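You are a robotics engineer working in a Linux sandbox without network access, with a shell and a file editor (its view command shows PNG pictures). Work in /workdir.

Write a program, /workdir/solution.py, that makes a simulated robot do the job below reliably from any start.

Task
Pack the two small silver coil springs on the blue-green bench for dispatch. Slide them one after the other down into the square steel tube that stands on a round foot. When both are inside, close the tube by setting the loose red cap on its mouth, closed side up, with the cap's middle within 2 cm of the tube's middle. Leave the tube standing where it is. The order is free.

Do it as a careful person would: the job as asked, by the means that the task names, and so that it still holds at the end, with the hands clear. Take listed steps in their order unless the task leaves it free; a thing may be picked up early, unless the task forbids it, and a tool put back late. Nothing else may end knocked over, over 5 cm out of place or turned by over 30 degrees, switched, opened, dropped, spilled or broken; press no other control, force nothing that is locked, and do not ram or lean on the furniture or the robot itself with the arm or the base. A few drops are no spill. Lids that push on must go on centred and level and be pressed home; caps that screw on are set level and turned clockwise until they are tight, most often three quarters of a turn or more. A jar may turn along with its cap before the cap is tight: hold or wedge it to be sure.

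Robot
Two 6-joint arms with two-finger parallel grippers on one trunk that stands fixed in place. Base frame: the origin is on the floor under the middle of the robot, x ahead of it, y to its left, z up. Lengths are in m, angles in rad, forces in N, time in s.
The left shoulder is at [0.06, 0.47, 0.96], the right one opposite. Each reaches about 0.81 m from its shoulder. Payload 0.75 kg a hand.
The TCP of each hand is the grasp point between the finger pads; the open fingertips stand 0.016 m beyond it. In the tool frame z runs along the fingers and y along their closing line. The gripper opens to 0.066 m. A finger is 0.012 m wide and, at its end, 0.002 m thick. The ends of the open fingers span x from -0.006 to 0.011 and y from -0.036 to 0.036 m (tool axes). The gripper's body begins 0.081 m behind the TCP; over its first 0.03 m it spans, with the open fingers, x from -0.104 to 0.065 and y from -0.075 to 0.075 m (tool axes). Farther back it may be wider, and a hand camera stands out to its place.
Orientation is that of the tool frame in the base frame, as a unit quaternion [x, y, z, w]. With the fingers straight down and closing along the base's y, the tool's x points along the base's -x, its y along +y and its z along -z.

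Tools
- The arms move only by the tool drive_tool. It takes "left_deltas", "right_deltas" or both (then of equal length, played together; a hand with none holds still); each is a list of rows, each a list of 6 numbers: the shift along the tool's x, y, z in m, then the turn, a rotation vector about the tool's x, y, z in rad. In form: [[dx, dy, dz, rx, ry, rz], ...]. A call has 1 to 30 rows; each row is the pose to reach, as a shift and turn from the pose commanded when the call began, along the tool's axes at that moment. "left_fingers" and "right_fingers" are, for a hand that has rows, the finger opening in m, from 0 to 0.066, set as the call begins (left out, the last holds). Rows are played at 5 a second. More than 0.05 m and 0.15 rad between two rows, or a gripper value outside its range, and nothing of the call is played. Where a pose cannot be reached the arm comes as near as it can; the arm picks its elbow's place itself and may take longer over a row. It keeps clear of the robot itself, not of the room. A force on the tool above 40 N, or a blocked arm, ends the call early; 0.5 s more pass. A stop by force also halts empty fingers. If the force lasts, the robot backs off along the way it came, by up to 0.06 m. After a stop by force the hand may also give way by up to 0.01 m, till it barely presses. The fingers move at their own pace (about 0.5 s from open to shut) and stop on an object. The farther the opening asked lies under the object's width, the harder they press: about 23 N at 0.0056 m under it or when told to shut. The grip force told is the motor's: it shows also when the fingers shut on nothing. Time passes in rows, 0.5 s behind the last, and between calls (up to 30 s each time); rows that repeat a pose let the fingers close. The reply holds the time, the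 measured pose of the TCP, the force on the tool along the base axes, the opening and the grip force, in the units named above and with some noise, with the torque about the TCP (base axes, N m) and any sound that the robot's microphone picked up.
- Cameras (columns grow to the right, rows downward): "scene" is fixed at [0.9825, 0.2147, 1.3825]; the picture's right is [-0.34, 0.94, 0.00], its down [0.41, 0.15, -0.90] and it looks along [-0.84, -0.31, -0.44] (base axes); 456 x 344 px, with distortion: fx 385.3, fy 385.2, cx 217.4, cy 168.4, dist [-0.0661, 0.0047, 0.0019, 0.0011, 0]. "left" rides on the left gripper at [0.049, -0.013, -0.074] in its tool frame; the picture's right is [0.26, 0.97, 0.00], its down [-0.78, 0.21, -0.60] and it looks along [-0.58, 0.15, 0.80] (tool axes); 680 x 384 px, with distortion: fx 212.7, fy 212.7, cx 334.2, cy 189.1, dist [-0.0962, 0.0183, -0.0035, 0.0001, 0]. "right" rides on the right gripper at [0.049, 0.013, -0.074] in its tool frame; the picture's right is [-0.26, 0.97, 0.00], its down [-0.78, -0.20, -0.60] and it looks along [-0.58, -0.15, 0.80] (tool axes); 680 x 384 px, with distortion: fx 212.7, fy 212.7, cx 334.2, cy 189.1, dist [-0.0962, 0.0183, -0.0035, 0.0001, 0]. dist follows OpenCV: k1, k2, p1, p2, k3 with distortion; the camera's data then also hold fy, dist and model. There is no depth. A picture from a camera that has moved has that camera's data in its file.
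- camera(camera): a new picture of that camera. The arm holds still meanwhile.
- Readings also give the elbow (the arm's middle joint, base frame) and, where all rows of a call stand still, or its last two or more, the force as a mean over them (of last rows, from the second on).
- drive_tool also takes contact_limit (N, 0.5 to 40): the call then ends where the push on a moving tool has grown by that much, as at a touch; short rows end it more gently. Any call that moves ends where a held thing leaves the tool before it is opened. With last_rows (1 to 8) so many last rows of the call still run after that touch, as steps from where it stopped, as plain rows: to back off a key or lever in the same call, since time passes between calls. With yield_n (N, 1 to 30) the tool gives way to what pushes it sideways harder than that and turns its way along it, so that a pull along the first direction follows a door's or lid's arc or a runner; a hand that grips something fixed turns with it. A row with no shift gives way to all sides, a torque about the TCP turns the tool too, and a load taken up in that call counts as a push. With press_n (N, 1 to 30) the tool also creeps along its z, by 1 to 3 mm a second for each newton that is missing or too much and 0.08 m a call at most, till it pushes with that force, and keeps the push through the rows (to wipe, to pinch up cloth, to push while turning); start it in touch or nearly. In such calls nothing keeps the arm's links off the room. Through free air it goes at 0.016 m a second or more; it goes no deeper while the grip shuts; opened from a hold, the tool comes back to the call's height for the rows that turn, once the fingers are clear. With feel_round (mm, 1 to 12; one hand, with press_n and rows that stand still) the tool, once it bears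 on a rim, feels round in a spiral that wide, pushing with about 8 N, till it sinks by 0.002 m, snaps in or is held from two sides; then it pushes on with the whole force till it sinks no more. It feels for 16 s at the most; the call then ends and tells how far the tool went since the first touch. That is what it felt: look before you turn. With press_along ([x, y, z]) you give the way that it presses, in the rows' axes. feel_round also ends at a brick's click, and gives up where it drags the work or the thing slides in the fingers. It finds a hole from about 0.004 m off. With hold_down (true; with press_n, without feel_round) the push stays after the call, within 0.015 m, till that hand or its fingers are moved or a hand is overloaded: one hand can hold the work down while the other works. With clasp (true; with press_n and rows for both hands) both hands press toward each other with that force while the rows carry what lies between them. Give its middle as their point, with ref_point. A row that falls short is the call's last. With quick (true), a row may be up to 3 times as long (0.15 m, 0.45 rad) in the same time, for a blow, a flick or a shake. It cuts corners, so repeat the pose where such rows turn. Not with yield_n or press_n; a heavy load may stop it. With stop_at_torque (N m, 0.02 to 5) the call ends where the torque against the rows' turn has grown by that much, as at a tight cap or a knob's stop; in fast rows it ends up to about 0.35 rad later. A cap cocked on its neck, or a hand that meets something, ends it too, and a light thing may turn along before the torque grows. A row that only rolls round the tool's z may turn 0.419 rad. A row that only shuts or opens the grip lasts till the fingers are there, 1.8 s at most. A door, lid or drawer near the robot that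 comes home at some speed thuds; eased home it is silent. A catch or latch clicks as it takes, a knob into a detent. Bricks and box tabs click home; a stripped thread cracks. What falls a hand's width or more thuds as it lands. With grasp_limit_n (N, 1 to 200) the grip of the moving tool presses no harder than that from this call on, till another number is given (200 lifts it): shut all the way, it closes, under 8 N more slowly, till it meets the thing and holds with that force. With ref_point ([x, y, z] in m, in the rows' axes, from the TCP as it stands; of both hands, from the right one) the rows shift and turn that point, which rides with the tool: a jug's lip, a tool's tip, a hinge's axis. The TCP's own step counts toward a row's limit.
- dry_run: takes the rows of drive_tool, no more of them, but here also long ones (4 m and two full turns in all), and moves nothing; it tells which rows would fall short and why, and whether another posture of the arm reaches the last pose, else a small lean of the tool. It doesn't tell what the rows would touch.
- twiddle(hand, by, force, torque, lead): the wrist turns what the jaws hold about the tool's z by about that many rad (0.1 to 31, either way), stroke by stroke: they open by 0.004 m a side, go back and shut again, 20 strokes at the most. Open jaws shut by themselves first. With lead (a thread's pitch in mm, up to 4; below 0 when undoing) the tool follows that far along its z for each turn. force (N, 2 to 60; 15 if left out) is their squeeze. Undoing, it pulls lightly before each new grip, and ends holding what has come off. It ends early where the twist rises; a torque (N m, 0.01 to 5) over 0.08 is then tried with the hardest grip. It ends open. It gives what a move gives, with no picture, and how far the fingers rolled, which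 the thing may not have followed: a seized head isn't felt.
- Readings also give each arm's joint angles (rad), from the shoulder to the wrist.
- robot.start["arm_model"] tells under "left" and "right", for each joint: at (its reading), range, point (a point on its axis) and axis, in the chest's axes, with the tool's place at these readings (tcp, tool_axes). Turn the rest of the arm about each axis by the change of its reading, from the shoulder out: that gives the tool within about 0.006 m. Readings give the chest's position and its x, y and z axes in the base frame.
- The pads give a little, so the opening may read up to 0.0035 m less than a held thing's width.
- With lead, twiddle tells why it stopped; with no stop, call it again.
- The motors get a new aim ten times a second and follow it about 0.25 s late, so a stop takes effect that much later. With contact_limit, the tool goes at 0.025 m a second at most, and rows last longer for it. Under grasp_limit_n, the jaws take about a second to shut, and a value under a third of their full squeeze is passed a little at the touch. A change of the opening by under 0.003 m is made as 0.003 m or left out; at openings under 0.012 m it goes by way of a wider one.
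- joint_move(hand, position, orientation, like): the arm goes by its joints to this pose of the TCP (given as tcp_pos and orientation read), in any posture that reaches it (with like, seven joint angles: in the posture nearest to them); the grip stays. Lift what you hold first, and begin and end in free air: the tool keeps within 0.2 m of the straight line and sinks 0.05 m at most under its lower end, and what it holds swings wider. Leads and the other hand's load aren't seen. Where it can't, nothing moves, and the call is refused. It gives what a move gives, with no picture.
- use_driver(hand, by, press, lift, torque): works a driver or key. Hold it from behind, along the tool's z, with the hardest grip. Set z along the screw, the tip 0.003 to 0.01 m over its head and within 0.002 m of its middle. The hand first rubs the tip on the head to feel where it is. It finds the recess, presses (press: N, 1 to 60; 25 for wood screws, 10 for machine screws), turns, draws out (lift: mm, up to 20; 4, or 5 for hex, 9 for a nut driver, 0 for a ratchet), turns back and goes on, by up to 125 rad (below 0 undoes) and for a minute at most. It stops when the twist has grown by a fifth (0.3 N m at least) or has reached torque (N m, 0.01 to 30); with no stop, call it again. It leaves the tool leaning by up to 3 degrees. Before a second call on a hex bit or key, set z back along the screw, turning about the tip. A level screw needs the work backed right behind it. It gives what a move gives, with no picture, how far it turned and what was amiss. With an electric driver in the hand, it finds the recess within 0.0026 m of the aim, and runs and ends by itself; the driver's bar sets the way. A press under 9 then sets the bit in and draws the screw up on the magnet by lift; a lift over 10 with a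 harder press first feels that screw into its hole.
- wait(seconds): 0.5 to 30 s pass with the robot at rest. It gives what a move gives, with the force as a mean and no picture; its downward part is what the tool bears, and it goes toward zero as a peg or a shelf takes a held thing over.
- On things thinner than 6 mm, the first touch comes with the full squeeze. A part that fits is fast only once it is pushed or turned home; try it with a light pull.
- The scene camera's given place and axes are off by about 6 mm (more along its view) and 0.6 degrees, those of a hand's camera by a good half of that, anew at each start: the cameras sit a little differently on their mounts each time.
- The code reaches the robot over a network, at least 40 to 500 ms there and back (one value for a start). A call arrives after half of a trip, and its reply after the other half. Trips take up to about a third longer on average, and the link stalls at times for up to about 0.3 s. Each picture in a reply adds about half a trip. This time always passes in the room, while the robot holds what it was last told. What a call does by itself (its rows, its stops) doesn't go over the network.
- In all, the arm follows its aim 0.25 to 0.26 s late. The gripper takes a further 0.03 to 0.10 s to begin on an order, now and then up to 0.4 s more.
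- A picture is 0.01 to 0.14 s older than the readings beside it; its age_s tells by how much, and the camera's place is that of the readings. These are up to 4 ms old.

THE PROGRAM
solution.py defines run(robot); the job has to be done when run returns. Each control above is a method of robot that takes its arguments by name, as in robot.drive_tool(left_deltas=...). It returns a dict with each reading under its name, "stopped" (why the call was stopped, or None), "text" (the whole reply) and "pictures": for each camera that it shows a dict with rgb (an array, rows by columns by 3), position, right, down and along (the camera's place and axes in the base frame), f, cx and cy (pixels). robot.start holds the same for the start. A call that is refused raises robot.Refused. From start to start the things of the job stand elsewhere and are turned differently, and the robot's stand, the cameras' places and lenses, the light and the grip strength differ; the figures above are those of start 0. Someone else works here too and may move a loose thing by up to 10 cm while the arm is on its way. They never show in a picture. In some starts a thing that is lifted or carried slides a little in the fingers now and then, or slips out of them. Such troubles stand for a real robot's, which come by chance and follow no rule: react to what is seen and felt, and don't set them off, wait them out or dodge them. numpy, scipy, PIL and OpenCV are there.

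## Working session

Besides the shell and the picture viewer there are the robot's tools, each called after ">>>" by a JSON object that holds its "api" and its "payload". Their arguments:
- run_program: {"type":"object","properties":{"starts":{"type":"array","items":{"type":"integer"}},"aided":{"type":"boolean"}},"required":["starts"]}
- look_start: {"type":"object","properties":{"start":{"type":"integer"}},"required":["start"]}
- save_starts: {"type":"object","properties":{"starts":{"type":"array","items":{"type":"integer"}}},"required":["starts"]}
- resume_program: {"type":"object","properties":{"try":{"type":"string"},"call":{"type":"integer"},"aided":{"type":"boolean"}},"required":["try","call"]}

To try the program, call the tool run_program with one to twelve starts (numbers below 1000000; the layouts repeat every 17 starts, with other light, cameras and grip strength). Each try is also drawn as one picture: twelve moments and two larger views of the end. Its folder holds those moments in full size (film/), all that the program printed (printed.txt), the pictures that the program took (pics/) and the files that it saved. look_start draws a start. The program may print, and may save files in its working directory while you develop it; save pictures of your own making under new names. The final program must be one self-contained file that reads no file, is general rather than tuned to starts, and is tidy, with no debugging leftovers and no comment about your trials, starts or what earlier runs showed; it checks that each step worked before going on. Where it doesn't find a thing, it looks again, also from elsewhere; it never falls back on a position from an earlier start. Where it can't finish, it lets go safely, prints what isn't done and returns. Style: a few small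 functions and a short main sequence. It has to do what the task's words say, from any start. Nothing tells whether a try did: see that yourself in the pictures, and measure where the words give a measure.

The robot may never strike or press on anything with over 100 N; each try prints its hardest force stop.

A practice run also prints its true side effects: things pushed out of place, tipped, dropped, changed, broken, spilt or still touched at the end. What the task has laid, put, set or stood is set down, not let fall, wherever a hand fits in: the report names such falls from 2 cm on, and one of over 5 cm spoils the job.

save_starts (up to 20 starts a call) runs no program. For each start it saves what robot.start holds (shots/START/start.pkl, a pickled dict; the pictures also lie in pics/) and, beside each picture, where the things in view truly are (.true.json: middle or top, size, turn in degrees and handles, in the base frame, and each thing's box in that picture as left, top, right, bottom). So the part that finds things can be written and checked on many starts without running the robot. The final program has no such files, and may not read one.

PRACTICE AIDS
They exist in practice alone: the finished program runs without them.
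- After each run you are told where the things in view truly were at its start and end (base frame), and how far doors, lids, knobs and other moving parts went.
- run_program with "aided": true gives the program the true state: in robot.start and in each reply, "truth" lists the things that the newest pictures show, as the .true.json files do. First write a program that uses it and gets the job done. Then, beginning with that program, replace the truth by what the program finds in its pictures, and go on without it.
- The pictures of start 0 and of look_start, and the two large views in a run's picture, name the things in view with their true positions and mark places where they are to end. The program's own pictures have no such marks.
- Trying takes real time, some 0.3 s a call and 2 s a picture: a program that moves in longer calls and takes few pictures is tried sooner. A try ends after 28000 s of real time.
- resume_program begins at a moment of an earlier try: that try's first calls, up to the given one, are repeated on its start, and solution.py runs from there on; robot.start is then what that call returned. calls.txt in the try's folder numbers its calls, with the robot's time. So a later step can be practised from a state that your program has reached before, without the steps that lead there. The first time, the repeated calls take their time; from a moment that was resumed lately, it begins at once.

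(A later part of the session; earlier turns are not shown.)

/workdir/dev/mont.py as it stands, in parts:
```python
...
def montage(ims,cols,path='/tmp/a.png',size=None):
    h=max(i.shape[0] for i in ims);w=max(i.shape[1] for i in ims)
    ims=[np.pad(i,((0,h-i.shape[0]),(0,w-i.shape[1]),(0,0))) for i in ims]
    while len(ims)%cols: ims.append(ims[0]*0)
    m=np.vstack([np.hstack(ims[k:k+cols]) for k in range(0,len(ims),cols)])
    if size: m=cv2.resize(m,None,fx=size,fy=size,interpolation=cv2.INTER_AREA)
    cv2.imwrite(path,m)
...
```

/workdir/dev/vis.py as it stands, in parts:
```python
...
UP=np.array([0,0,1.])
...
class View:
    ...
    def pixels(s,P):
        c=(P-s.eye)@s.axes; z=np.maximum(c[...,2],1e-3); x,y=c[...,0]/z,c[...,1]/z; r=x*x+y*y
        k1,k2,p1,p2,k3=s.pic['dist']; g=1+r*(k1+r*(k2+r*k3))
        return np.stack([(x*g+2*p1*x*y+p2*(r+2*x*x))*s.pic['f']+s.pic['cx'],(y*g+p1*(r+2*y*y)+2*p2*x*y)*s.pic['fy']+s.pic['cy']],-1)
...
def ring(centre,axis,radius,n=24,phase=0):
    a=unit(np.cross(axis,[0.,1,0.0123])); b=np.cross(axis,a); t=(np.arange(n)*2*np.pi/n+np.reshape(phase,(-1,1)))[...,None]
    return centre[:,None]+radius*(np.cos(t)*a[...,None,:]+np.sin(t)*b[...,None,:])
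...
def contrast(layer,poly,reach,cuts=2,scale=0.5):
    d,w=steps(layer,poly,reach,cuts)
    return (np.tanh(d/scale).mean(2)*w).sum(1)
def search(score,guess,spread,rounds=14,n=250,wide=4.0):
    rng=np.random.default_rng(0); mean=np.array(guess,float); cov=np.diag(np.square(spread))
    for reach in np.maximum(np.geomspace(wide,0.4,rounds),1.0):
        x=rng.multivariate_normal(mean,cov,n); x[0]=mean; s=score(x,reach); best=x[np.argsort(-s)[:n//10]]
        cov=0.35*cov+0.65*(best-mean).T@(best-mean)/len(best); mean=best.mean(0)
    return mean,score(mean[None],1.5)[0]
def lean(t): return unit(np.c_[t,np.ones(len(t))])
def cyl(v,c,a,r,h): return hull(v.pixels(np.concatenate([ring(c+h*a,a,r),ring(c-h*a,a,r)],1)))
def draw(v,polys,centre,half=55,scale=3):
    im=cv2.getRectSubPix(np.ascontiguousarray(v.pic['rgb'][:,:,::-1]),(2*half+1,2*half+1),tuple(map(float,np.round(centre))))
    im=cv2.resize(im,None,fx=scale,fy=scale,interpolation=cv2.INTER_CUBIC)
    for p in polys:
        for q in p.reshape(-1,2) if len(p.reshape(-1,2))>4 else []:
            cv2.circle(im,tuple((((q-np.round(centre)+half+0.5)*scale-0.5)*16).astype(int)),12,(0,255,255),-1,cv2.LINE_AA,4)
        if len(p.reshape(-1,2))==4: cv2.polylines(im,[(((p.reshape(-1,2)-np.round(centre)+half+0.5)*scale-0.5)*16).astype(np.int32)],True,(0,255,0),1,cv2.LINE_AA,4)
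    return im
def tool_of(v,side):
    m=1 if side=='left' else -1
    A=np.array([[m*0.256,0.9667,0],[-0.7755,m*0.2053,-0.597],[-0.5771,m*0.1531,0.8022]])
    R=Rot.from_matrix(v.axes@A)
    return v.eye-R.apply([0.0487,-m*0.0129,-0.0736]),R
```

```bash
cd /workdir; cat > dev/c6.py <<'E'
import sys,pickle,time; sys.path.insert(0,'dev')
from vis import *; from mont import *
np.set_printoptions(precision=1,suppress=True,linewidth=200)
def spring_polys(v,x):
    top,a=x[:,:3],lean(x[:,3:5])
    return cyl(v,top-0.02*a,a,0.0137,0.0175),v.pixels(ring(top-0.0025*a,a,0.0103)),v.pixels(ring(top-0.0375*a,a,0.0103))
def spring_score(v):
    def score(x,r):
        o,t,b=spring_polys(v,x)
        return contrast(v.teal,o,r)-0.4*contrast(v.teal,t,r,1)-0.6*contrast(v.teal,b,r,1)
    return score
def mouth_polys(v,x):
    return [v.pixels(ring(x[:,:3],lean(x[:,4:6]),h*2**.5,4,x[:,3])) for h in(0.016,0.020)]+[v.pixels(ring(x[:,:3]-0.114*lean(x[:,4:6]),UP,0.0445))]
def mouth_score(v):
    def score(x,r):
        i,o,f=mouth_polys(v,x)
        return contrast(v.lum,i,r,10,1.5)+0.3*contrast(v.teal,o,r,10)+0.5*contrast(v.teal,f,r)
    return score
if __name__=='__main__':
  ims=[]
  for st in (0,3,6,10,13):
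    log={t:(c,rep) for t,c,rep in pickle.load(open(f'runs/004_start{st}/log.pkl','rb'))}
    for t in ('s0_0.04','s0_lift','s1_at','s1_lift','s0_t0','s0_t1'):
        c,rep=log[t]; v=View(rep['pictures'][c]); tcp,R=tool_of(v,c); t0=time.time()
        if '_t' in t:
            g=np.array([x['centre'] for x in rep['truth'] if x['name']=='rod pot'][0])+0.06*UP
            x,s=max((search(mouth_score(v),np.r_[g,y,0,0],[.008,.008,.006,.3,.04,.04],18,300) for y in (0,.5,1)),key=lambda r:r[1]); P=mouth_polys(v,x[None])
        else:
            g=tcp-UP*(0.036 if '04' in t else 0)
            x,s=search(spring_score(v),np.r_[g,0,0],[.006,.006,.006,.08,.08],18,300); P=spring_polys(v,x[None])
        print(st,t,'%.2f'%s,(x[:3]-g)*1000,np.degrees(x[-2:]),'%.2fs'%(time.time()-t0))
        ims.append(lab(draw(v,P,v.pixels(x[:3]),40,3),f'{st} {t}'))
  montage(ims,6)
E
python3 dev/c6.py
```

```text
0 s0_0.04 1.12 [ 2.7 11.4 -1.4] [ 0.7 -2. ] 0.15s
0 s0_lift 0.90 [ 7.8  3.2 -1.6] [-2.4 -0.9] 0.13s
0 s1_at 0.99 [-2.9  5.4  5.3] [-0.4 -3.2] 0.14s
0 s1_lift 0.87 [-1.2  3.6  5.4] [-1.  -3.9] 0.12s
0 s0_t0 0.69 [  9.2   9.6 -14.4] [-5.6  4.1] 0.17s
0 s0_t1 0.55 [ 8.3  9.1 -9.9] [ 0.7 -2.7] 0.17s
3 s0_0.04 0.95 [-3.9  9.4 -5.6] [ 3.2 -1.4] 0.13s
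3 s0_lift 0.85 [-0.6  9.5 -2.7] [ 1.8 -3.5] 0.12s
3 s1_at 0.82 [-2.5 11.1 -5.3] [ 1.7 -6.6] 0.12s
3 s1_lift 0.83 [ 3.   8.8 -2. ] [ 0.2 -2.4] 0.14s
3 s0_t0 0.66 [  1.2   6.8 -14.1] [-2.9  2.4] 0.17s
3 s0_t1 0.50 [ -0.8   7.3 -12.8] [-3.2  2.2] 0.17s
6 s0_0.04 0.97 [-8.9 -8.1 -1.4] [1.1 4.6] 0.09s
6 s0_lift 0.91 [-10.1   2.4   1.8] [-1.6  1.5] 0.09s
6 s1_at 0.73 [-10.1  -9.    2.8] [4.  7.6] 0.09s
6 s1_lift 0.78 [-4.6 -0.5  9.1] [-1.   0.7] 0.09s
6 s0_t0 0.85 [-6.1 -7.9 -3.6] [-4.4 -1.1] 0.16s
6 s0_t1 0.77 [-7.  -7.1 -3.1] [-4.9 -1.2] 0.16s
10 s0_0.04 1.02 [ 3.5  3.9 -2.3] [-0.6 -1.6] 0.09s
10 s0_lift 0.71 [3.8 0.6 4.4] [-0.9 -0.2] 0.09s
10 s1_at 1.01 [2.3 0.8 3. ] [-0.2 -1.8] 0.09s
10 s1_lift 0.86 [3.5 1.  1.1] [-0.3 -0.7] 0.08s
10 s0_t0 0.81 [ 6.1  6.9 -6.4] [-0.2 -2. ] 0.17s
10 s0_t1 0.54 [ 5.7  4.7 -8.6] [-0.2 -3.4] 0.17s
13 s0_0.04 0.96 [ 0.4 -3.5 -5.3] [2.  1.6] 0.10s
13 s0_lift 0.77 [ 0.2 -3.2 -2.5] [ 0.6 -0.6] 0.11s
13 s1_at 0.86 [ 7.5 12.6  3.9] [4.3 3.6] 0.11s
13 s1_lift 0.63 [ 1.   1.3 11.6] [2.2 1.2] 0.10s
13 s0_t0 0.81 [  0.2  -2.7 -14. ] [3.8 1. ] 0.19s
13 s0_t1 0.65 [ -0.2   0.8 -16.8] [1.5 4.1] 0.18s
```

View /tmp/a.png

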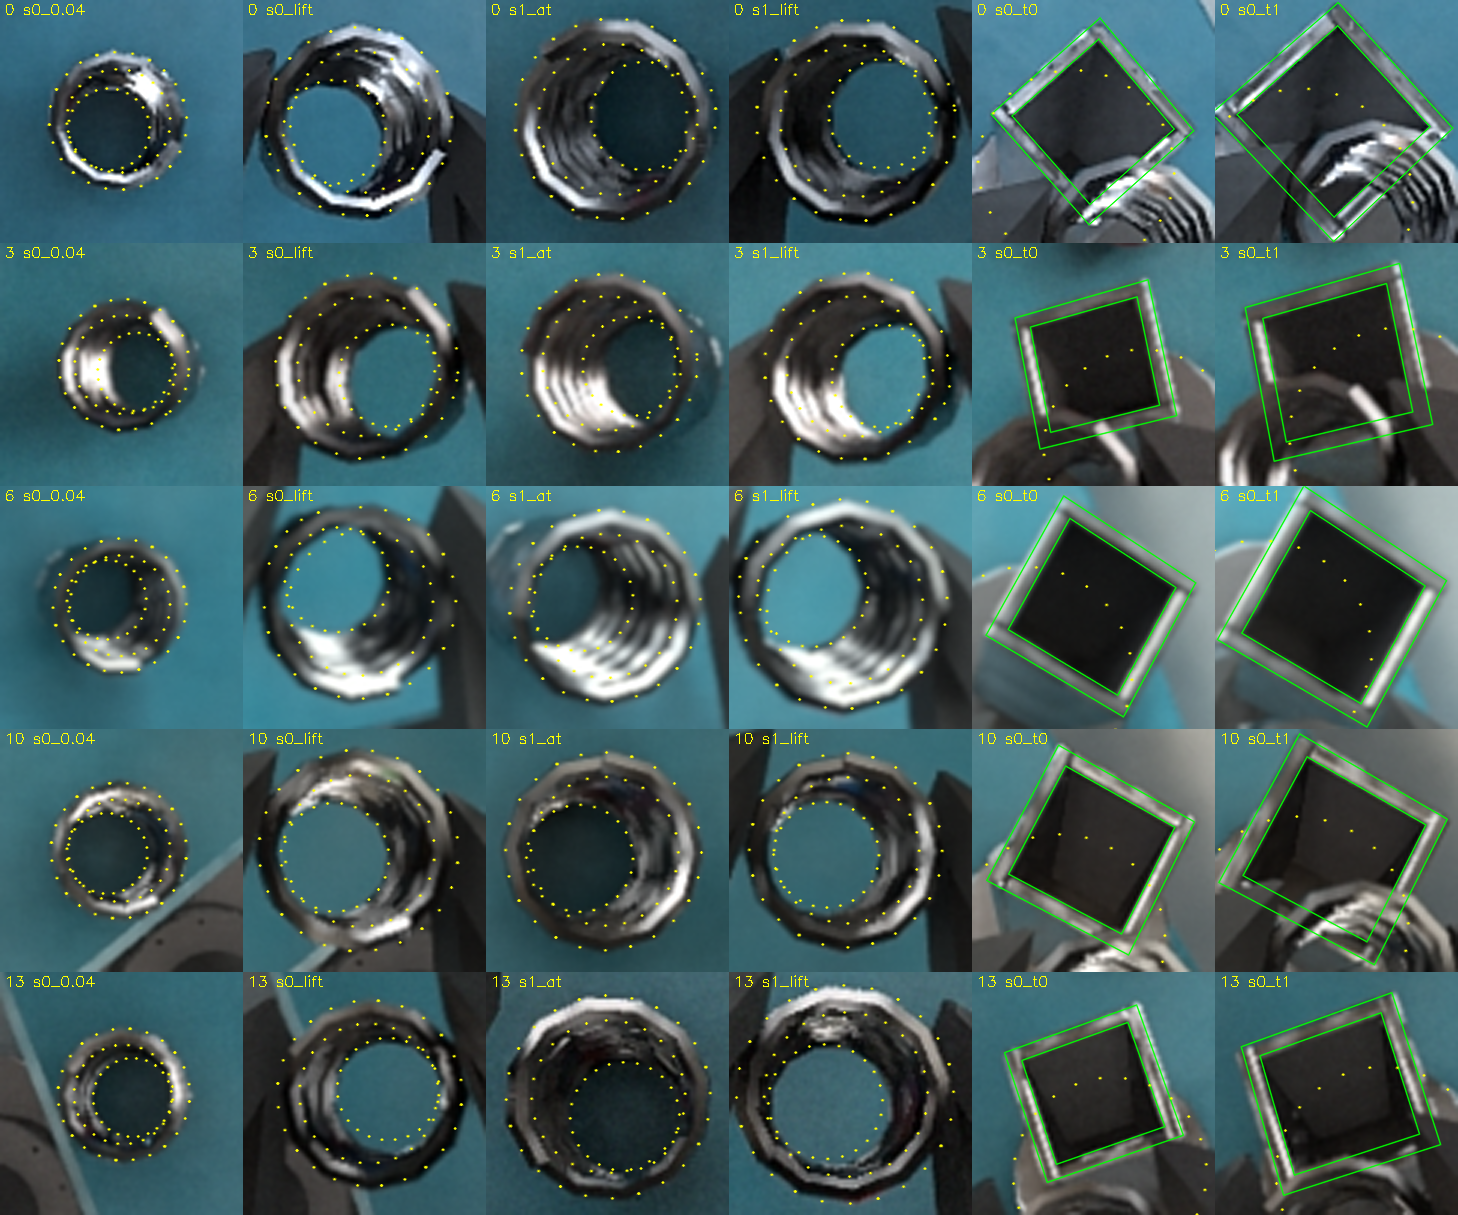

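```bash
cd /workdir; cat > dev/c7.py <<'E'
import sys,pickle,time; sys.path.insert(0,'dev')
from vis import *; from mont import *
from scipy.optimize import minimize
np.set_printoptions(precision=1,suppress=True,linewidth=200)
D=[]
for st in (0,3,6,10,13):
    log=pickle.load(open(f'runs/004_start{st}/log.pkl','rb'))
    for side in('left','right'):
        V=[View(r['pictures'][c]) for t,c,r in log if c==side and t in('survey','s0_hi','s1_hi','cap_hi')]
        lin=np.mean([(v.pic['rgb'].astype(np.float32)@np.float32([-1,.5,.5]))/100 for v in V],0)
        D.append((V[0],cv2.GaussianBlur(lin,(0,0),0.6),*tool_of(V[0],side)))
def polys(d,x,m):
    v,L,tcp,R=d; out=[]
    for s in(-1,1):
        P=np.array([[m[0],s*m[1],-0.012],[0.0083,s*m[3],m[4]],[0.0083,s*0.033,0.016],[m[5],s*0.033,0.016],[m[2],s*0.033,-0.012]])
        out.append(v.pixels(tcp+(P-x[:,None])@R.as_matrix().T))
    return out
m=np.array([0.016,0.042,-0.005,0.035,0.016,-0.0033])
for it in range(3):
    X=[search(lambda x,r:sum(contrast(d[1],p,r,8) for p in polys(d,x,m)),np.zeros(3),[.004]*3,16,300,6) for d in D]
    f=lambda z:-sum(contrast(d[1],p,1.0,8)[0] for d,x in zip(D,X) for p in polys(d,x[0][None],m+np.array([z[0],z[1],z[2],0,0,z[3]])/1000))
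    z=minimize(f,np.zeros(4),method='Nelder-Mead',options=dict(initial_simplex=np.r_[np.zeros((1,4)),np.eye(4)*1.5])).x; m=m+np.array([z[0],z[1],z[2],0,0,z[3]])/1000
    print(m*1000)
for x in X: print(x[0]*1000,round(x[1],2))
print(np.mean([x[0] for x in X],0)*1000)
ims=[]
for d,x in list(zip(D,X))[:6]:
    im=cv2.resize(np.ascontiguousarray(d[0].pic['rgb'][105:245,180:490,::-1]),None,fx=2.2,fy=2.2,interpolation=cv2.INTER_CUBIC)
    for p in polys(d,x[0][None],m): cv2.polylines(im,[(((p[0]-[180,105]+.5)*2.2-.5)*16).astype(np.int32)],True,(0,255,0),1,cv2.LINE_AA,4)
    ims.append(im)
montage(ims,2)
E
python3 dev/c7.py
```

```text
[15.9 41.7 -5.  35.  16.  -2.2]
[15.8 41.9 -4.8 35.  16.  -1.8]
[15.8 41.7 -4.8 35.  16.  -1.6]
[ 1.4  2.3 -3.5] 0.55
[ 2.3  2.7 -7.2] 0.37
[ 2.8 -0.9 -1.9] 0.44
[  1.7   1.6 -11.2] 0.52
[ 6.3 -1.  -1.4] 0.59
[ 4.   0.5 -3.6] 0.56
[ 3.2  4.4 -2.8] 0.52
[-2.8 -2.2  4. ] 0.47
[-1.9  1.1 -1.9] 0.29
[ 2.9 -1.7 -2.4] 0.44
[ 2.   0.7 -3.2]
```

View /tmp/a.png

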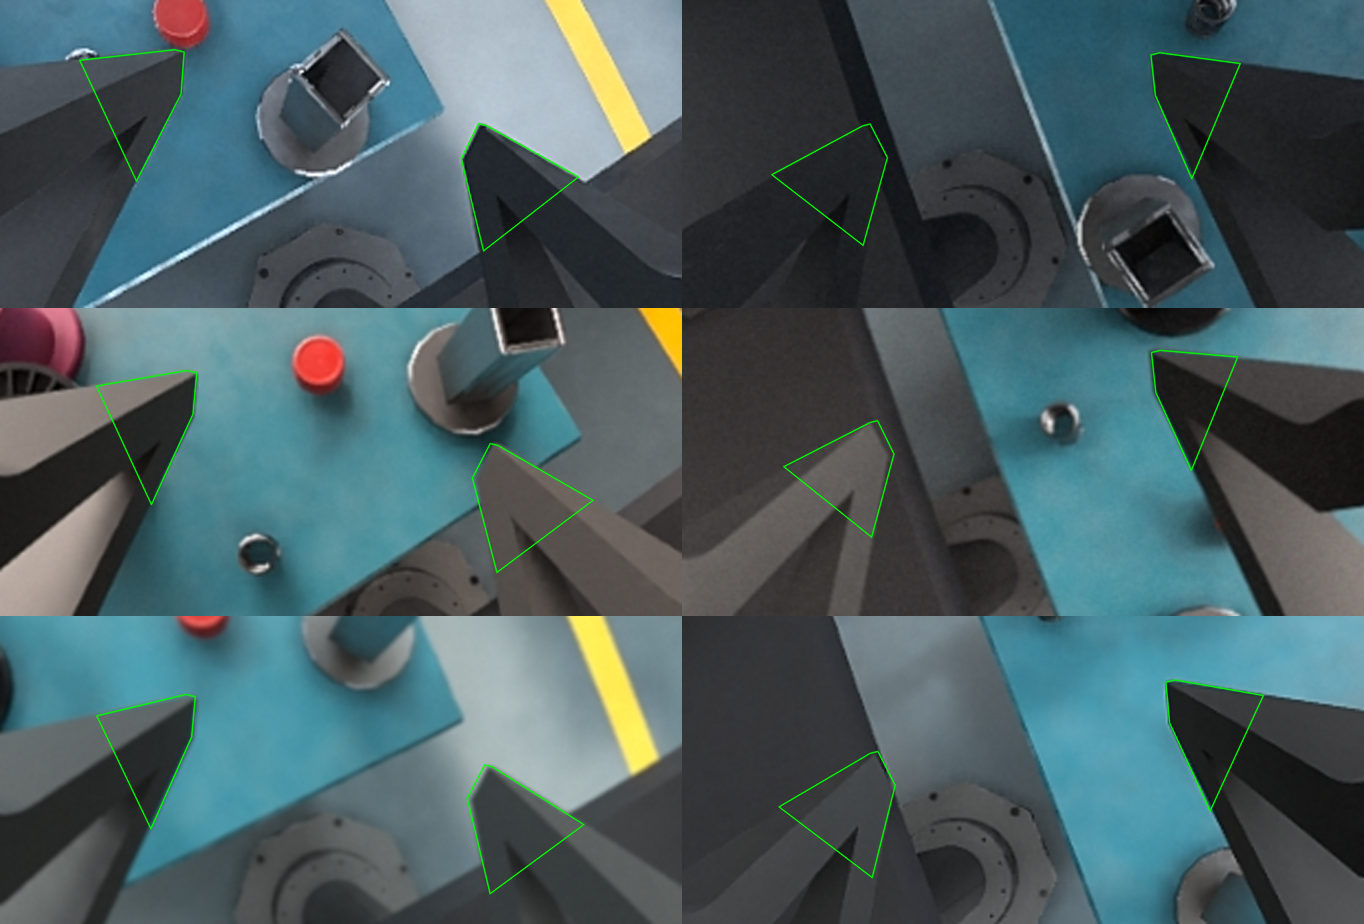

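```bash
cd /workdir; ls; ls dev runs; cat dev/motion.py
```

```text
dev
pics
runs
shots
solution.py
start0
dev:
base.py
c1.py
c2.py
c3.py
c4.py
c5.py
c6.py
c7.py
cam.py
crops.py
e1.py
e2.py
e3.py
e4.py
e5.py
mont.py
motion.py
truth.py
vis.py

runs:
002_start0
003_start13
003_start3
003_start7
004_start0
004_start10
004_start13
004_start14
004_start3
004_start6
005_start5
006_start5
006_start9
import numpy as np, cv2, pickle, time
from scipy.spatial.transform import Rotation as Rot
np.set_printoptions(precision=4, suppress=True, linewidth=160)
LOG=[]
BENCH=0.85
UP=np.array([0,0,1.])
UPPER,FORE,HAND,KINK=0.3059,0.30,0.1997,np.arctan2(0.06,0.3)
SHOULDER={'left':np.array([0.06,0.47,0.96]),'right':np.array([0.06,-0.47,0.96])}
SLACK=np.array([0.0035,0.018,0.008,0.004,0.005,0.004])
def fk(side,q):
    fore=Rot.from_euler('ZY',[q[0],q[1]+q[2]]); R=fore*Rot.from_euler('ZYZ',q[3:])
    return SHOULDER[side]+Rot.from_euler('ZY',[q[0],q[1]+KINK]).apply(UPPER*UP)+fore.apply(FORE*UP)+R.apply(HAND*UP),R
def ik(side,p,R):
    w=p-R.apply(HAND*UP)-SHOULDER[side]; d=min(np.linalg.norm(w),UPPER+FORE-1e-4)
    h=np.arctan2(w[1],w[0]); lean=np.arctan2(np.hypot(w[0],w[1]),w[2])
    a=np.arccos((UPPER**2+d*d-FORE**2)/(2*UPPER*d)); b=np.arccos((FORE**2+d*d-UPPER**2)/(2*FORE*d))
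    return np.r_[h,lean-a-KINK,a+b+KINK,(Rot.from_euler('ZY',[h,lean+b]).inv()*R).as_euler('ZYZ')]
def facing(side,p,swing,pitch):
    d=p-SHOULDER[side]
    return Rot.from_euler('ZYZ',[np.arctan2(d[1],d[0])+swing,np.pi-pitch,np.pi])
def reachable(side,p,R,stretch=0.59):
    q=ik(side,p,R)
    return np.linalg.norm(p-R.apply(HAND*UP)-SHOULDER[side])<stretch and abs(q[5])<2.95 and abs(q[3])<1.3 and 0.25<q[4]<2.1
BODY=np.array([(0.002,s*0.036,0.010,0.007) for s in(-1,1)]+[(0.004,s*0.042,-0.02,0.014) for s in(-1,1)]
  +[(x,s*0.05,-0.06,0.018) for s in(-1,1) for x in(-0.012,0.015)]+[(x,y,-0.097,0.02) for y in(-0.06,-0.03,0,0.03,0.06) for x in(-0.012,0.012)]
  +[(-0.094,y,-0.111,0.02) for y in(-0.008,0.008)]+[(-0.055,0,-0.12,0.025),(0,0,-0.14,0.04),(0,0,-0.2,0.045)])
def clearance(p,R,obstacles):
    b=p+R.apply(BODY[:,:3]); o=np.array(obstacles)
    side=np.maximum(np.linalg.norm(b[:,None,:2]-o[:,:2],axis=2)-o[:,2],0)
    gap=np.minimum(np.hypot(side,np.maximum(b[:,2:]-o[:,3],0)).min(1),np.where(BODY[:,2]<0,b[:,2]-BENCH,1))-BODY[:,3]
    return gap
def plan(p,mouth,obstacles,best_pitch=36):
    out=[]
    for side in SHOULDER:
        for pitch in np.radians(np.arange(20,52,2)):
            for swing in np.radians([s*a for s in(-1,1) for a in(12,18,25,35,45,55,70)]):
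                R=facing(side,p,swing,pitch); m=mouth+0.06*UP
                if reachable(side,p,R) and reachable(side,p+0.07*UP,R,0.598) and reachable(side,m,facing(side,m,np.sign(swing)*0.25,pitch),0.595):
                    g=clearance(p,R,obstacles)
                    out.append((np.minimum(g,0.03).min()+0.3*np.minimum(g,0.03).mean()-0.02*abs(pitch-np.radians(best_pitch))-0.003*abs(swing),side,swing,pitch,g.min()))
    return max(out) if out else None
class Arm:
    def __init__(s,robot,side):
        s.robot,s.side=robot,side; s.read(robot.start); s.home=s.p.copy()
        s.aim=(s.p.copy(),s.R); s.sag=np.array([0,-0.022,-0.006,0.002,-0.002,0.002]); s.way=np.zeros(6)
    def read(s,rep):
        s.rep=rep; s.p=np.array(rep[s.side+'_tcp_pos']); s.R=Rot.from_quat(rep[s.side+'_orientation'])
        s.q=ik(s.side,s.p,s.R); s.gap=rep[s.side+'_finger_gap']
    def swing_to(s,p,R):
        q=ik(s.side,p,R); m=-1 if s.side=='left' else 1
        s.read(s.robot.joint_move(hand=s.side,position=list(p),orientation=list(R.as_quat()),like=[m*q[0],q[1],0,q[2],m*q[3],q[4],m*q[5]]))
        s.aim=(np.array(p),R)
    def play(s,poses,fingers=None,**kw):
        p0,R0=s.aim
        a={s.side+'_deltas':[list(R0.inv().apply(p-p0))+list((R0.inv()*R).as_rotvec()) for p,R in poses]}
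        if fingers is not None: a[s.side+'_fingers']=fingers
        s.read(s.robot.drive_tool(**a,**kw)); s.aim=poses[-1]
    def move(s,p,R,step=0.03,**kw):
        goal=ik(s.side,p,R); n=int(max(np.linalg.norm(p-s.p)/step,np.abs(goal-s.q).max()/0.08))+1
        turn=(R*s.R.inv()).as_rotvec(); q=s.q; poses=[]
        for u in np.arange(1,n+1)/n:
            nxt=ik(s.side,s.p+u*(p-s.p),Rot.from_rotvec(u*turn)*s.R)
            s.way=np.where(np.abs(nxt-q)>SLACK/5,np.sign(nxt-q),s.way); q=nxt
            poses.append(fk(s.side,q+s.sag+s.way*SLACK))
        s.play(poses,**kw)
        s.sag+=0.8*np.clip(goal-s.q,-SLACK,SLACK)
    def settle(s,p,R,tol=0.001,tries=5):
        hist=[]
        for k in range(tries):
            s.move(p,R); hist.append(((s.p-p)*1000).round(1).tolist())
            if np.linalg.norm((s.p-p)*[1,1,0.5])<tol: break
        return hist
    def grip(s,gap,**kw):
        s.play([s.aim]*2,fingers=gap,**kw)
def snap(robot, cam, tag):
    rep=robot.camera(camera=cam); LOG.append((tag,cam,rep)); return rep
def dump():
    pickle.dump(LOG,open('log.pkl','wb'))
def things(rep,name): return [t for t in rep['truth'] if t['name']==name]
```

```bash
cd /workdir; cat dev/e5.py; echo ------; cat dev/vis.py; echo ------; cat dev/c6.py; echo -----; cat dev/c7.py
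```

```text
class Arm2(Arm):
    def follow(s,path,hold=2,**kw):
        q=s.q; way=np.zeros(6); aims=[]
        for nxt in path:
            way=np.where(np.abs(nxt-q)>SLACK/8,np.sign(nxt-q),way); q=nxt
            aims.append(q+s.sag+way*SLACK)
        aims+=[aims[-1]]*hold+[q+s.sag]
        s.play([fk(s.side,a) for a in aims],**kw)
        s.sag+=0.6*np.clip(q-s.q,-SLACK,SLACK)*(way!=0)
    def move(s,p,R,step=0.03,**kw):
        goal=ik(s.side,p,R); n=int(max(np.linalg.norm(p-s.p)/step,np.abs(goal-s.q).max()/0.08))+1
        turn=(R*s.R.inv()).as_rotvec()
        s.follow([ik(s.side,s.p+u*(p-s.p),Rot.from_rotvec(u*turn)*s.R) for u in np.arange(1,n+1)/n],**kw)
    def nudge(s,shift,joints,n=1,hold=2):
        J=np.array([(fk(s.side,s.q+1e-4*np.eye(6)[j])[0]-fk(s.side,s.q)[0])/1e-4 for j in joints]).T
        d=np.zeros(6); d[joints]=np.linalg.lstsq(J,shift,rcond=None)[0]
        if len(joints)>1 and abs(d[1])<0.004: d[1]=0
        s.follow([s.q+d*u/n for u in range(1,n+1)],hold=hold)
def run(robot):
    out=[]; rng=np.random.default_rng(1)
    for side in SHOULDER:
        a=Arm2(robot,side); c=np.array([0.38,0.12 if side=='left' else -0.12,1.04]); R=facing(side,c,0.3,0.63)
        a.swing_to(c+0.06*UP,R)
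        for k in range(10):
            p=c+rng.normal(0,0.004,3); a.move(p+[-0.02,0.02*(1 if side=='left' else -1),0.005],R); a.move(p,R); e=[a.p-p]
            for i in range(4):
                a.nudge(p-a.p,[1,3,4],hold=1+k%2); e.append(a.p-p)
            p0=a.p; a.nudge(-0.022*UP,[1],5); e.append(a.p-p0+0.022*UP); out.append(e)
        a.swing_to(np.array([0.28,0.36 if a.side=='left' else -0.36,1.16]),R)
    pickle.dump(np.array(out),open('hyst.pkl','wb'))
------
import numpy as np, cv2
from scipy.spatial.transform import Rotation as Rot
UP=np.array([0,0,1.])
def unit(v): return v/np.linalg.norm(v,axis=-1,keepdims=True)
class View:
    def __init__(s,pic):
        s.pic=pic; s.eye=np.array(pic['position'],float); s.axes=np.array([pic['right'],pic['down'],pic['along']],float).T
        rgb=cv2.GaussianBlur(pic['rgb'].astype(np.float32),(0,0),0.6); log=np.log(rgb+12)
        s.teal=np.clip((log[...,1]+log[...,2])/2-log[...,0],0,None)
        s.red=np.clip((rgb[...,0]-rgb[...,1:].max(2))/(rgb.max(2)+30),-0.0,0.4)
        s.lum=log.mean(2)
    def pixels(s,P):
        c=(P-s.eye)@s.axes; z=np.maximum(c[...,2],1e-3); x,y=c[...,0]/z,c[...,1]/z; r=x*x+y*y
        k1,k2,p1,p2,k3=s.pic['dist']; g=1+r*(k1+r*(k2+r*k3))
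        return np.stack([(x*g+2*p1*x*y+p2*(r+2*x*x))*s.pic['f']+s.pic['cx'],(y*g+p1*(r+2*y*y)+2*p2*x*y)*s.pic['fy']+s.pic['cy']],-1)
def sample(layer,uv):
    m=uv.astype(np.float32).reshape(len(uv),-1,2)
    return cv2.remap(layer,m,None,cv2.INTER_LINEAR,borderMode=cv2.BORDER_REPLICATE).reshape(uv.shape[:-1])
def ring(centre,axis,radius,n=24,phase=0):
    a=unit(np.cross(axis,[0.,1,0.0123])); b=np.cross(axis,a); t=(np.arange(n)*2*np.pi/n+np.reshape(phase,(-1,1)))[...,None]
    return centre[:,None]+radius*(np.cos(t)*a[...,None,:]+np.sin(t)*b[...,None,:])
def hull(uv,n=32):
    t=np.arange(n)*2*np.pi/n
    return np.take_along_axis(uv,(uv@[np.cos(t),np.sin(t)]).argmax(1)[...,None],1)
def steps(layer,poly,reach,cuts=2):
    """outside minus inside along polygon, and weights"""
    side=np.roll(poly,-1,1)-poly; length=np.linalg.norm(side,axis=2)
    out=side[...,::-1]*[1,-1]/(length[...,None]+1e-9)
    out*=np.sign((out*(poly-poly.mean(1,keepdims=True))).sum((1,2)))[:,None,None]
    at=poly[:,:,None]+side[:,:,None]*((np.arange(cuts)+0.5)/cuts)[:,None]
    return sample(layer,at+reach*out[:,:,None])-sample(layer,at-reach*out[:,:,None]),length/length.sum(1,keepdims=True)
def contrast(layer,poly,reach,cuts=2,scale=0.5):
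    d,w=steps(layer,poly,reach,cuts)
    return (np.tanh(d/scale).mean(2)*w).sum(1)
def search(score,guess,spread,rounds=14,n=250,wide=4.0):
    rng=np.random.default_rng(0); mean=np.array(guess,float); cov=np.diag(np.square(spread))
    for reach in np.maximum(np.geomspace(wide,0.4,rounds),1.0):
        x=rng.multivariate_normal(mean,cov,n); x[0]=mean; s=score(x,reach); best=x[np.argsort(-s)[:n//10]]
        cov=0.35*cov+0.65*(best-mean).T@(best-mean)/len(best); mean=best.mean(0)
    return mean,score(mean[None],1.5)[0]
def lean(t): return unit(np.c_[t,np.ones(len(t))])
def cyl(v,c,a,r,h): return hull(v.pixels(np.concatenate([ring(c+h*a,a,r),ring(c-h*a,a,r)],1)))
def draw(v,polys,centre,half=55,scale=3):
    im=cv2.getRectSubPix(np.ascontiguousarray(v.pic['rgb'][:,:,::-1]),(2*half+1,2*half+1),tuple(map(float,np.round(centre))))
    im=cv2.resize(im,None,fx=scale,fy=scale,interpolation=cv2.INTER_CUBIC)
    for p in polys:
        for q in p.reshape(-1,2) if len(p.reshape(-1,2))>4 else []:
            cv2.circle(im,tuple((((q-np.round(centre)+half+0.5)*scale-0.5)*16).astype(int)),12,(0,255,255),-1,cv2.LINE_AA,4)
        if len(p.reshape(-1,2))==4: cv2.polylines(im,[(((p.reshape(-1,2)-np.round(centre)+half+0.5)*scale-0.5)*16).astype(np.int32)],True,(0,255,0),1,cv2.LINE_AA,4)
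    return im
def tool_of(v,side):
    m=1 if side=='left' else -1
    A=np.array([[m*0.256,0.9667,0],[-0.7755,m*0.2053,-0.597],[-0.5771,m*0.1531,0.8022]])
    R=Rot.from_matrix(v.axes@A)
    return v.eye-R.apply([0.0487,-m*0.0129,-0.0736]),R
------
import sys,pickle,time; sys.path.insert(0,'dev')
from vis import *; from mont import *
np.set_printoptions(precision=1,suppress=True,linewidth=200)
def spring_polys(v,x):
    top,a=x[:,:3],lean(x[:,3:5])
    return cyl(v,top-0.02*a,a,0.0137,0.0175),v.pixels(ring(top-0.0025*a,a,0.0103)),v.pixels(ring(top-0.0375*a,a,0.0103))
def spring_score(v):
    def score(x,r):
        o,t,b=spring_polys(v,x)
        return contrast(v.teal,o,r)-0.4*contrast(v.teal,t,r,1)-0.6*contrast(v.teal,b,r,1)
    return score
def mouth_polys(v,x):
    return [v.pixels(ring(x[:,:3],lean(x[:,4:6]),h*2**.5,4,x[:,3])) for h in(0.016,0.020)]+[v.pixels(ring(x[:,:3]-0.114*lean(x[:,4:6]),UP,0.0445))]
def mouth_score(v):
    def score(x,r):
        i,o,f=mouth_polys(v,x)
        return contrast(v.lum,i,r,10,1.5)+0.3*contrast(v.teal,o,r,10)+0.5*contrast(v.teal,f,r)
    return score
if __name__=='__main__':
  ims=[]
  for st in (0,3,6,10,13):
    log={t:(c,rep) for t,c,rep in pickle.load(open(f'runs/004_start{st}/log.pkl','rb'))}
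    for t in ('s0_0.04','s0_lift','s1_at','s1_lift','s0_t0','s0_t1'):
        c,rep=log[t]; v=View(rep['pictures'][c]); tcp,R=tool_of(v,c); t0=time.time()
        if '_t' in t:
            g=np.array([x['centre'] for x in rep['truth'] if x['name']=='rod pot'][0])+0.06*UP
            x,s=max((search(mouth_score(v),np.r_[g,y,0,0],[.008,.008,.006,.3,.04,.04],18,300) for y in (0,.5,1)),key=lambda r:r[1]); P=mouth_polys(v,x[None])
        else:
            g=tcp-UP*(0.036 if '04' in t else 0)
            x,s=search(spring_score(v),np.r_[g,0,0],[.006,.006,.006,.08,.08],18,300); P=spring_polys(v,x[None])
        print(st,t,'%.2f'%s,(x[:3]-g)*1000,np.degrees(x[-2:]),'%.2fs'%(time.time()-t0))
        ims.append(lab(draw(v,P,v.pixels(x[:3]),40,3),f'{st} {t}'))
  montage(ims,6)
-----
import sys,pickle,time; sys.path.insert(0,'dev')
from vis import *; from mont import *
from scipy.optimize import minimize
np.set_printoptions(precision=1,suppress=True,linewidth=200)
D=[]
for st in (0,3,6,10,13):
    log=pickle.load(open(f'runs/004_start{st}/log.pkl','rb'))
    for side in('left','right'):
        V=[View(r['pictures'][c]) for t,c,r in log if c==side and t in('survey','s0_hi','s1_hi','cap_hi')]
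        lin=np.mean([(v.pic['rgb'].astype(np.float32)@np.float32([-1,.5,.5]))/100 for v in V],0)
        D.append((V[0],cv2.GaussianBlur(lin,(0,0),0.6),*tool_of(V[0],side)))
def polys(d,x,m):
    v,L,tcp,R=d; out=[]
    for s in(-1,1):
        P=np.array([[m[0],s*m[1],-0.012],[0.0083,s*m[3],m[4]],[0.0083,s*0.033,0.016],[m[5],s*0.033,0.016],[m[2],s*0.033,-0.012]])
        out.append(v.pixels(tcp+(P-x[:,None])@R.as_matrix().T))
    return out
m=np.array([0.016,0.042,-0.005,0.035,0.016,-0.0033])
for it in range(3):
    X=[search(lambda x,r:sum(contrast(d[1],p,r,8) for p in polys(d,x,m)),np.zeros(3),[.004]*3,16,300,6) for d in D]
    f=lambda z:-sum(contrast(d[1],p,1.0,8)[0] for d,x in zip(D,X) for p in polys(d,x[0][None],m+np.array([z[0],z[1],z[2],0,0,z[3]])/1000))
    z=minimize(f,np.zeros(4),method='Nelder-Mead',options=dict(initial_simplex=np.r_[np.zeros((1,4)),np.eye(4)*1.5])).x; m=m+np.array([z[0],z[1],z[2],0,0,z[3]])/1000
    print(m*1000)
for x in X: print(x[0]*1000,round(x[1],2))
print(np.mean([x[0] for x in X],0)*1000)
ims=[]
for d,x in list(zip(D,X))[:6]:
    im=cv2.resize(np.ascontiguousarray(d[0].pic['rgb'][105:245,180:490,::-1]),None,fx=2.2,fy=2.2,interpolation=cv2.INTER_CUBIC)
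    for p in polys(d,x[0][None],m): cv2.polylines(im,[(((p[0]-[180,105]+.5)*2.2-.5)*16).astype(np.int32)],True,(0,255,0),1,cv2.LINE_AA,4)
    ims.append(im)
montage(ims,2)
```

```bash
cd /workdir; cat dev/e3.py; echo ------; cat dev/c5.py; echo ------; cat dev/truth.py; echo -----; cat dev/mont.py
```

```text
def run(robot):
    arms={s:Arm(robot,s) for s in SHOULDER}
    tr=robot.start; c=lambda n:[np.array(t['centre']) for t in things(tr,n)]
    cap=c('lid')[0]; tube=c('rod pot')[0]; mouth=tube+0.06*UP; springs=sorted(c('medium coil spring'),key=lambda s:s[0])
    fixed=[(*tube[:2],0.028,0.97),(*tube[:2],0.045,0.86),(cap[0]+.025,cap[1]+.19,.05,.95),(cap[0]+.14,cap[1]+.19,.05,.95)]
    def park(a):
        p=np.array([0.28,0.36 if a.side=='left' else -0.36,1.16]); a.swing_to(p,facing(a.side,p,0.3,0.6))
    for a in arms.values(): park(a)
    for a in arms.values():
        for p in ([0.33,0.05,1.12],[0.42,0.12,1.11],[0.42,-0.06,1.11]):
            p=np.array(p); a.move(p,facing(a.side,p,0.3,0.7)); snap(robot,a.side,'survey')
        p=np.array([0.28,0.36 if a.side=='left' else -0.36,1.16]); a.move(p,facing(a.side,p,0.3,0.6))
    jobs=[('s0',np.r_[springs[0][:2],0.884],[(*cap[:2],.02,.872),(*springs[1][:2],.014,.89)]),('s1',np.r_[springs[1][:2],0.884],[(*cap[:2],.02,.872)]),('cap',np.r_[cap[:2],0.874],[])]
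    for name,p,obs in jobs:
        _,side,swing,pitch,g=plan(p,mouth,fixed+obs); a=arms[side]; R=facing(side,p,swing,pitch); sg=np.sign(swing)
        hi=SHOULDER[side]+(p-SHOULDER[side])*0.85; hi[2]=1.07
        a.swing_to(hi,facing(side,hi,sg*0.3,pitch)); a.grip(0.066); snap(robot,side,name+'_hi')
        for h in (0.08,0.04):
            a.move(p+h*UP,R); snap(robot,side,f'{name}_{h}')
        H=[a.settle(p+0.025*UP,R),a.settle(p,R)]; snap(robot,side,name+'_at')
        a.grip(0.0,grasp_limit_n=12); snap(robot,side,name+'_shut'); g0=a.gap
        a.move(p+0.05*UP,R); snap(robot,side,name+'_lift')
        a.move(hi*[1,1,0]+1.05*UP,facing(side,hi,sg*0.3,pitch))
        Rm=facing(side,mouth,sg*0.3,pitch); ahead=Rm.apply(UP)*[1,1,0]; ahead/=np.linalg.norm(ahead)
        top=mouth+(p[2]-BENCH)*UP
        a.move(top+0.04*UP-0.05*ahead,Rm); snap(robot,side,name+'_t0')
        a.move(top+0.02*UP-0.035*ahead,Rm); snap(robot,side,name+'_t1'); 
        H.append(a.settle(top+0.015*UP,Rm)); snap(robot,side,name+'_t2'); snap(robot,'scene',name+'_t2')
        H.append(a.settle(top+0.005*UP,Rm))
        a.move(top-(0.014 if name!='cap' else 0.002)*UP,Rm,step=0.004); snap(robot,side,name+'_t3'); e=(a.p-top)*1000; g1=a.gap
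        a.grip(0.055); snap(robot,side,name+'_open')
        a.move(top+0.05*UP,Rm); snap(robot,side,name+'_after')
        LOG.append(('note',None,(name,side,g0,g1,e,H)))
        p=np.array([0.28,0.36 if a.side=='left' else -0.36,1.16]); a.move(p,facing(a.side,p,0.3*sg,0.6))
    snap(robot,'scene','end'); dump()
------
# true camera pose of survey pictures from the true places of the things
import sys,pickle; sys.path.insert(0,'dev')
from vis import *; from truth import truth; from mont import *
np.set_printoptions(precision=1,suppress=True,linewidth=200)
def polys(v,T,x,dims):
    R=Rot.from_rotvec(x[:,:3]).as_matrix()
    def px(P): return v.pixels(np.einsum('nij,nki->nkj',R,P-v.eye-x[:,None,3:6])+v.eye)
    cy=lambda c,r,h:hull(px(np.concatenate([ring(c[None]+h*UP,UP,r),ring(c[None]-h*UP,UP,r)],1)))
    m=T['tube']+0.06*UP; t=T['yaw']+np.pi/4+np.arange(4)*np.pi/2; sq=np.c_[np.cos(t),np.sin(t),0*t]*2**.5
    return dict(cap=cy(T['cap'],.02,.011),s0=cy(T['springs'][0],.0135,.02),s1=cy(T['springs'][1],.0135,.02),mouth=px((m+sq*dims[0])[None]),foot=cy(T['tube']-0.056*UP,.0445,.004),
       sp0=cy(T['spools'][0]*[1,1,0]+0.948*UP,.05,.002),sp1=cy(T['spools'][1]*[1,1,0]+0.948*UP,.05,.002))
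def pose(v,T,use=('cap','s0','s1','foot','mouth','sp0','sp1'),guess=np.zeros(6),spread=[.04]*3+[.008]*3):
    def score(x,r):
        P=polys(v,T,x,[.016]); s=0
        for k in use: s=s+(-1.5*contrast(v.red,P[k],r,scale=.4) if k=='cap' else contrast(v.lum,P[k],r,8,1.0) if k=='mouth' else contrast(v.teal,P[k],r))
        return s
    return max((search(score,guess,spread,24,500,w) for w in (6,12)),key=lambda r:r[1])
if __name__=='__main__':
  ims=[]
  for st in (0,3,6,10,13):
    T=truth(st)
    for t,c,rep in pickle.load(open(f'runs/004_start{st}/log.pkl','rb')):
        if t not in('survey','s0_hi','s0_0.08'): continue
        v=View(rep['pictures'][c]); x,s=pose(v,T)
        tcp,Rt=tool_of(v,c)
        dt=x[3:]+Rot.from_rotvec(x[:3]).apply(tcp-v.eye)-(tcp-v.eye)
        print(st,c[0],t[:7].ljust(7),'%.1f'%s,'tcp',np.round(tcp*100),'w base',np.degrees(x[:3]),'w tool',np.degrees(Rt.inv().apply(x[:3])),'dtcp',dt*1000,'tool',Rt.inv().apply(dt)*1000)
------
import json,numpy as np
def truth(i):
    seen={}
    for c in ['scene','left','right']:
        for t in json.load(open(f'/workdir/shots/{i%17}/pics/000_{c}.true.json'))['things']:
            if 'size' in t: seen[(t['name'],tuple(t['centre']))]=t
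    g=lambda n:[np.array(k[1]) for k in sorted(seen) if k[0]==n]
    cap=g('lid')[0]
    return dict(cap=cap,springs=g('medium coil spring'),tube=g('rod pot')[0],yaw=[np.radians(t['yaw']) for k,t in seen.items() if k[0]=='rod pot'][0],spools=[cap+[0.025,0.19,0],cap+[0.14,0.19,0]])
-----
import sys,pickle,cv2,numpy as np
def montage(ims,cols,path='/tmp/a.png',size=None):
    h=max(i.shape[0] for i in ims);w=max(i.shape[1] for i in ims)
    ims=[np.pad(i,((0,h-i.shape[0]),(0,w-i.shape[1]),(0,0))) for i in ims]
    while len(ims)%cols: ims.append(ims[0]*0)
    m=np.vstack([np.hstack(ims[k:k+cols]) for k in range(0,len(ims),cols)])
    if size: m=cv2.resize(m,None,fx=size,fy=size,interpolation=cv2.INTER_AREA)
    cv2.imwrite(path,m)
def lab(im,t):
    im=np.ascontiguousarray(im); cv2.putText(im,str(t),(4,14),0,0.5,(0,255,255),1); return im
if __name__=='__main__':
    log=pickle.load(open(sys.argv[1]+'/log.pkl','rb'))
    sel=eval(sys.argv[2]) if len(sys.argv)>2 else range(len(log))
    montage([lab(log[i][2]['pictures'][log[i][1]]['rgb'][:,:,::-1],f'{i} {log[i][0]}') for i in sel],int(sys.argv[3]) if len(sys.argv)>3 else 2)
```

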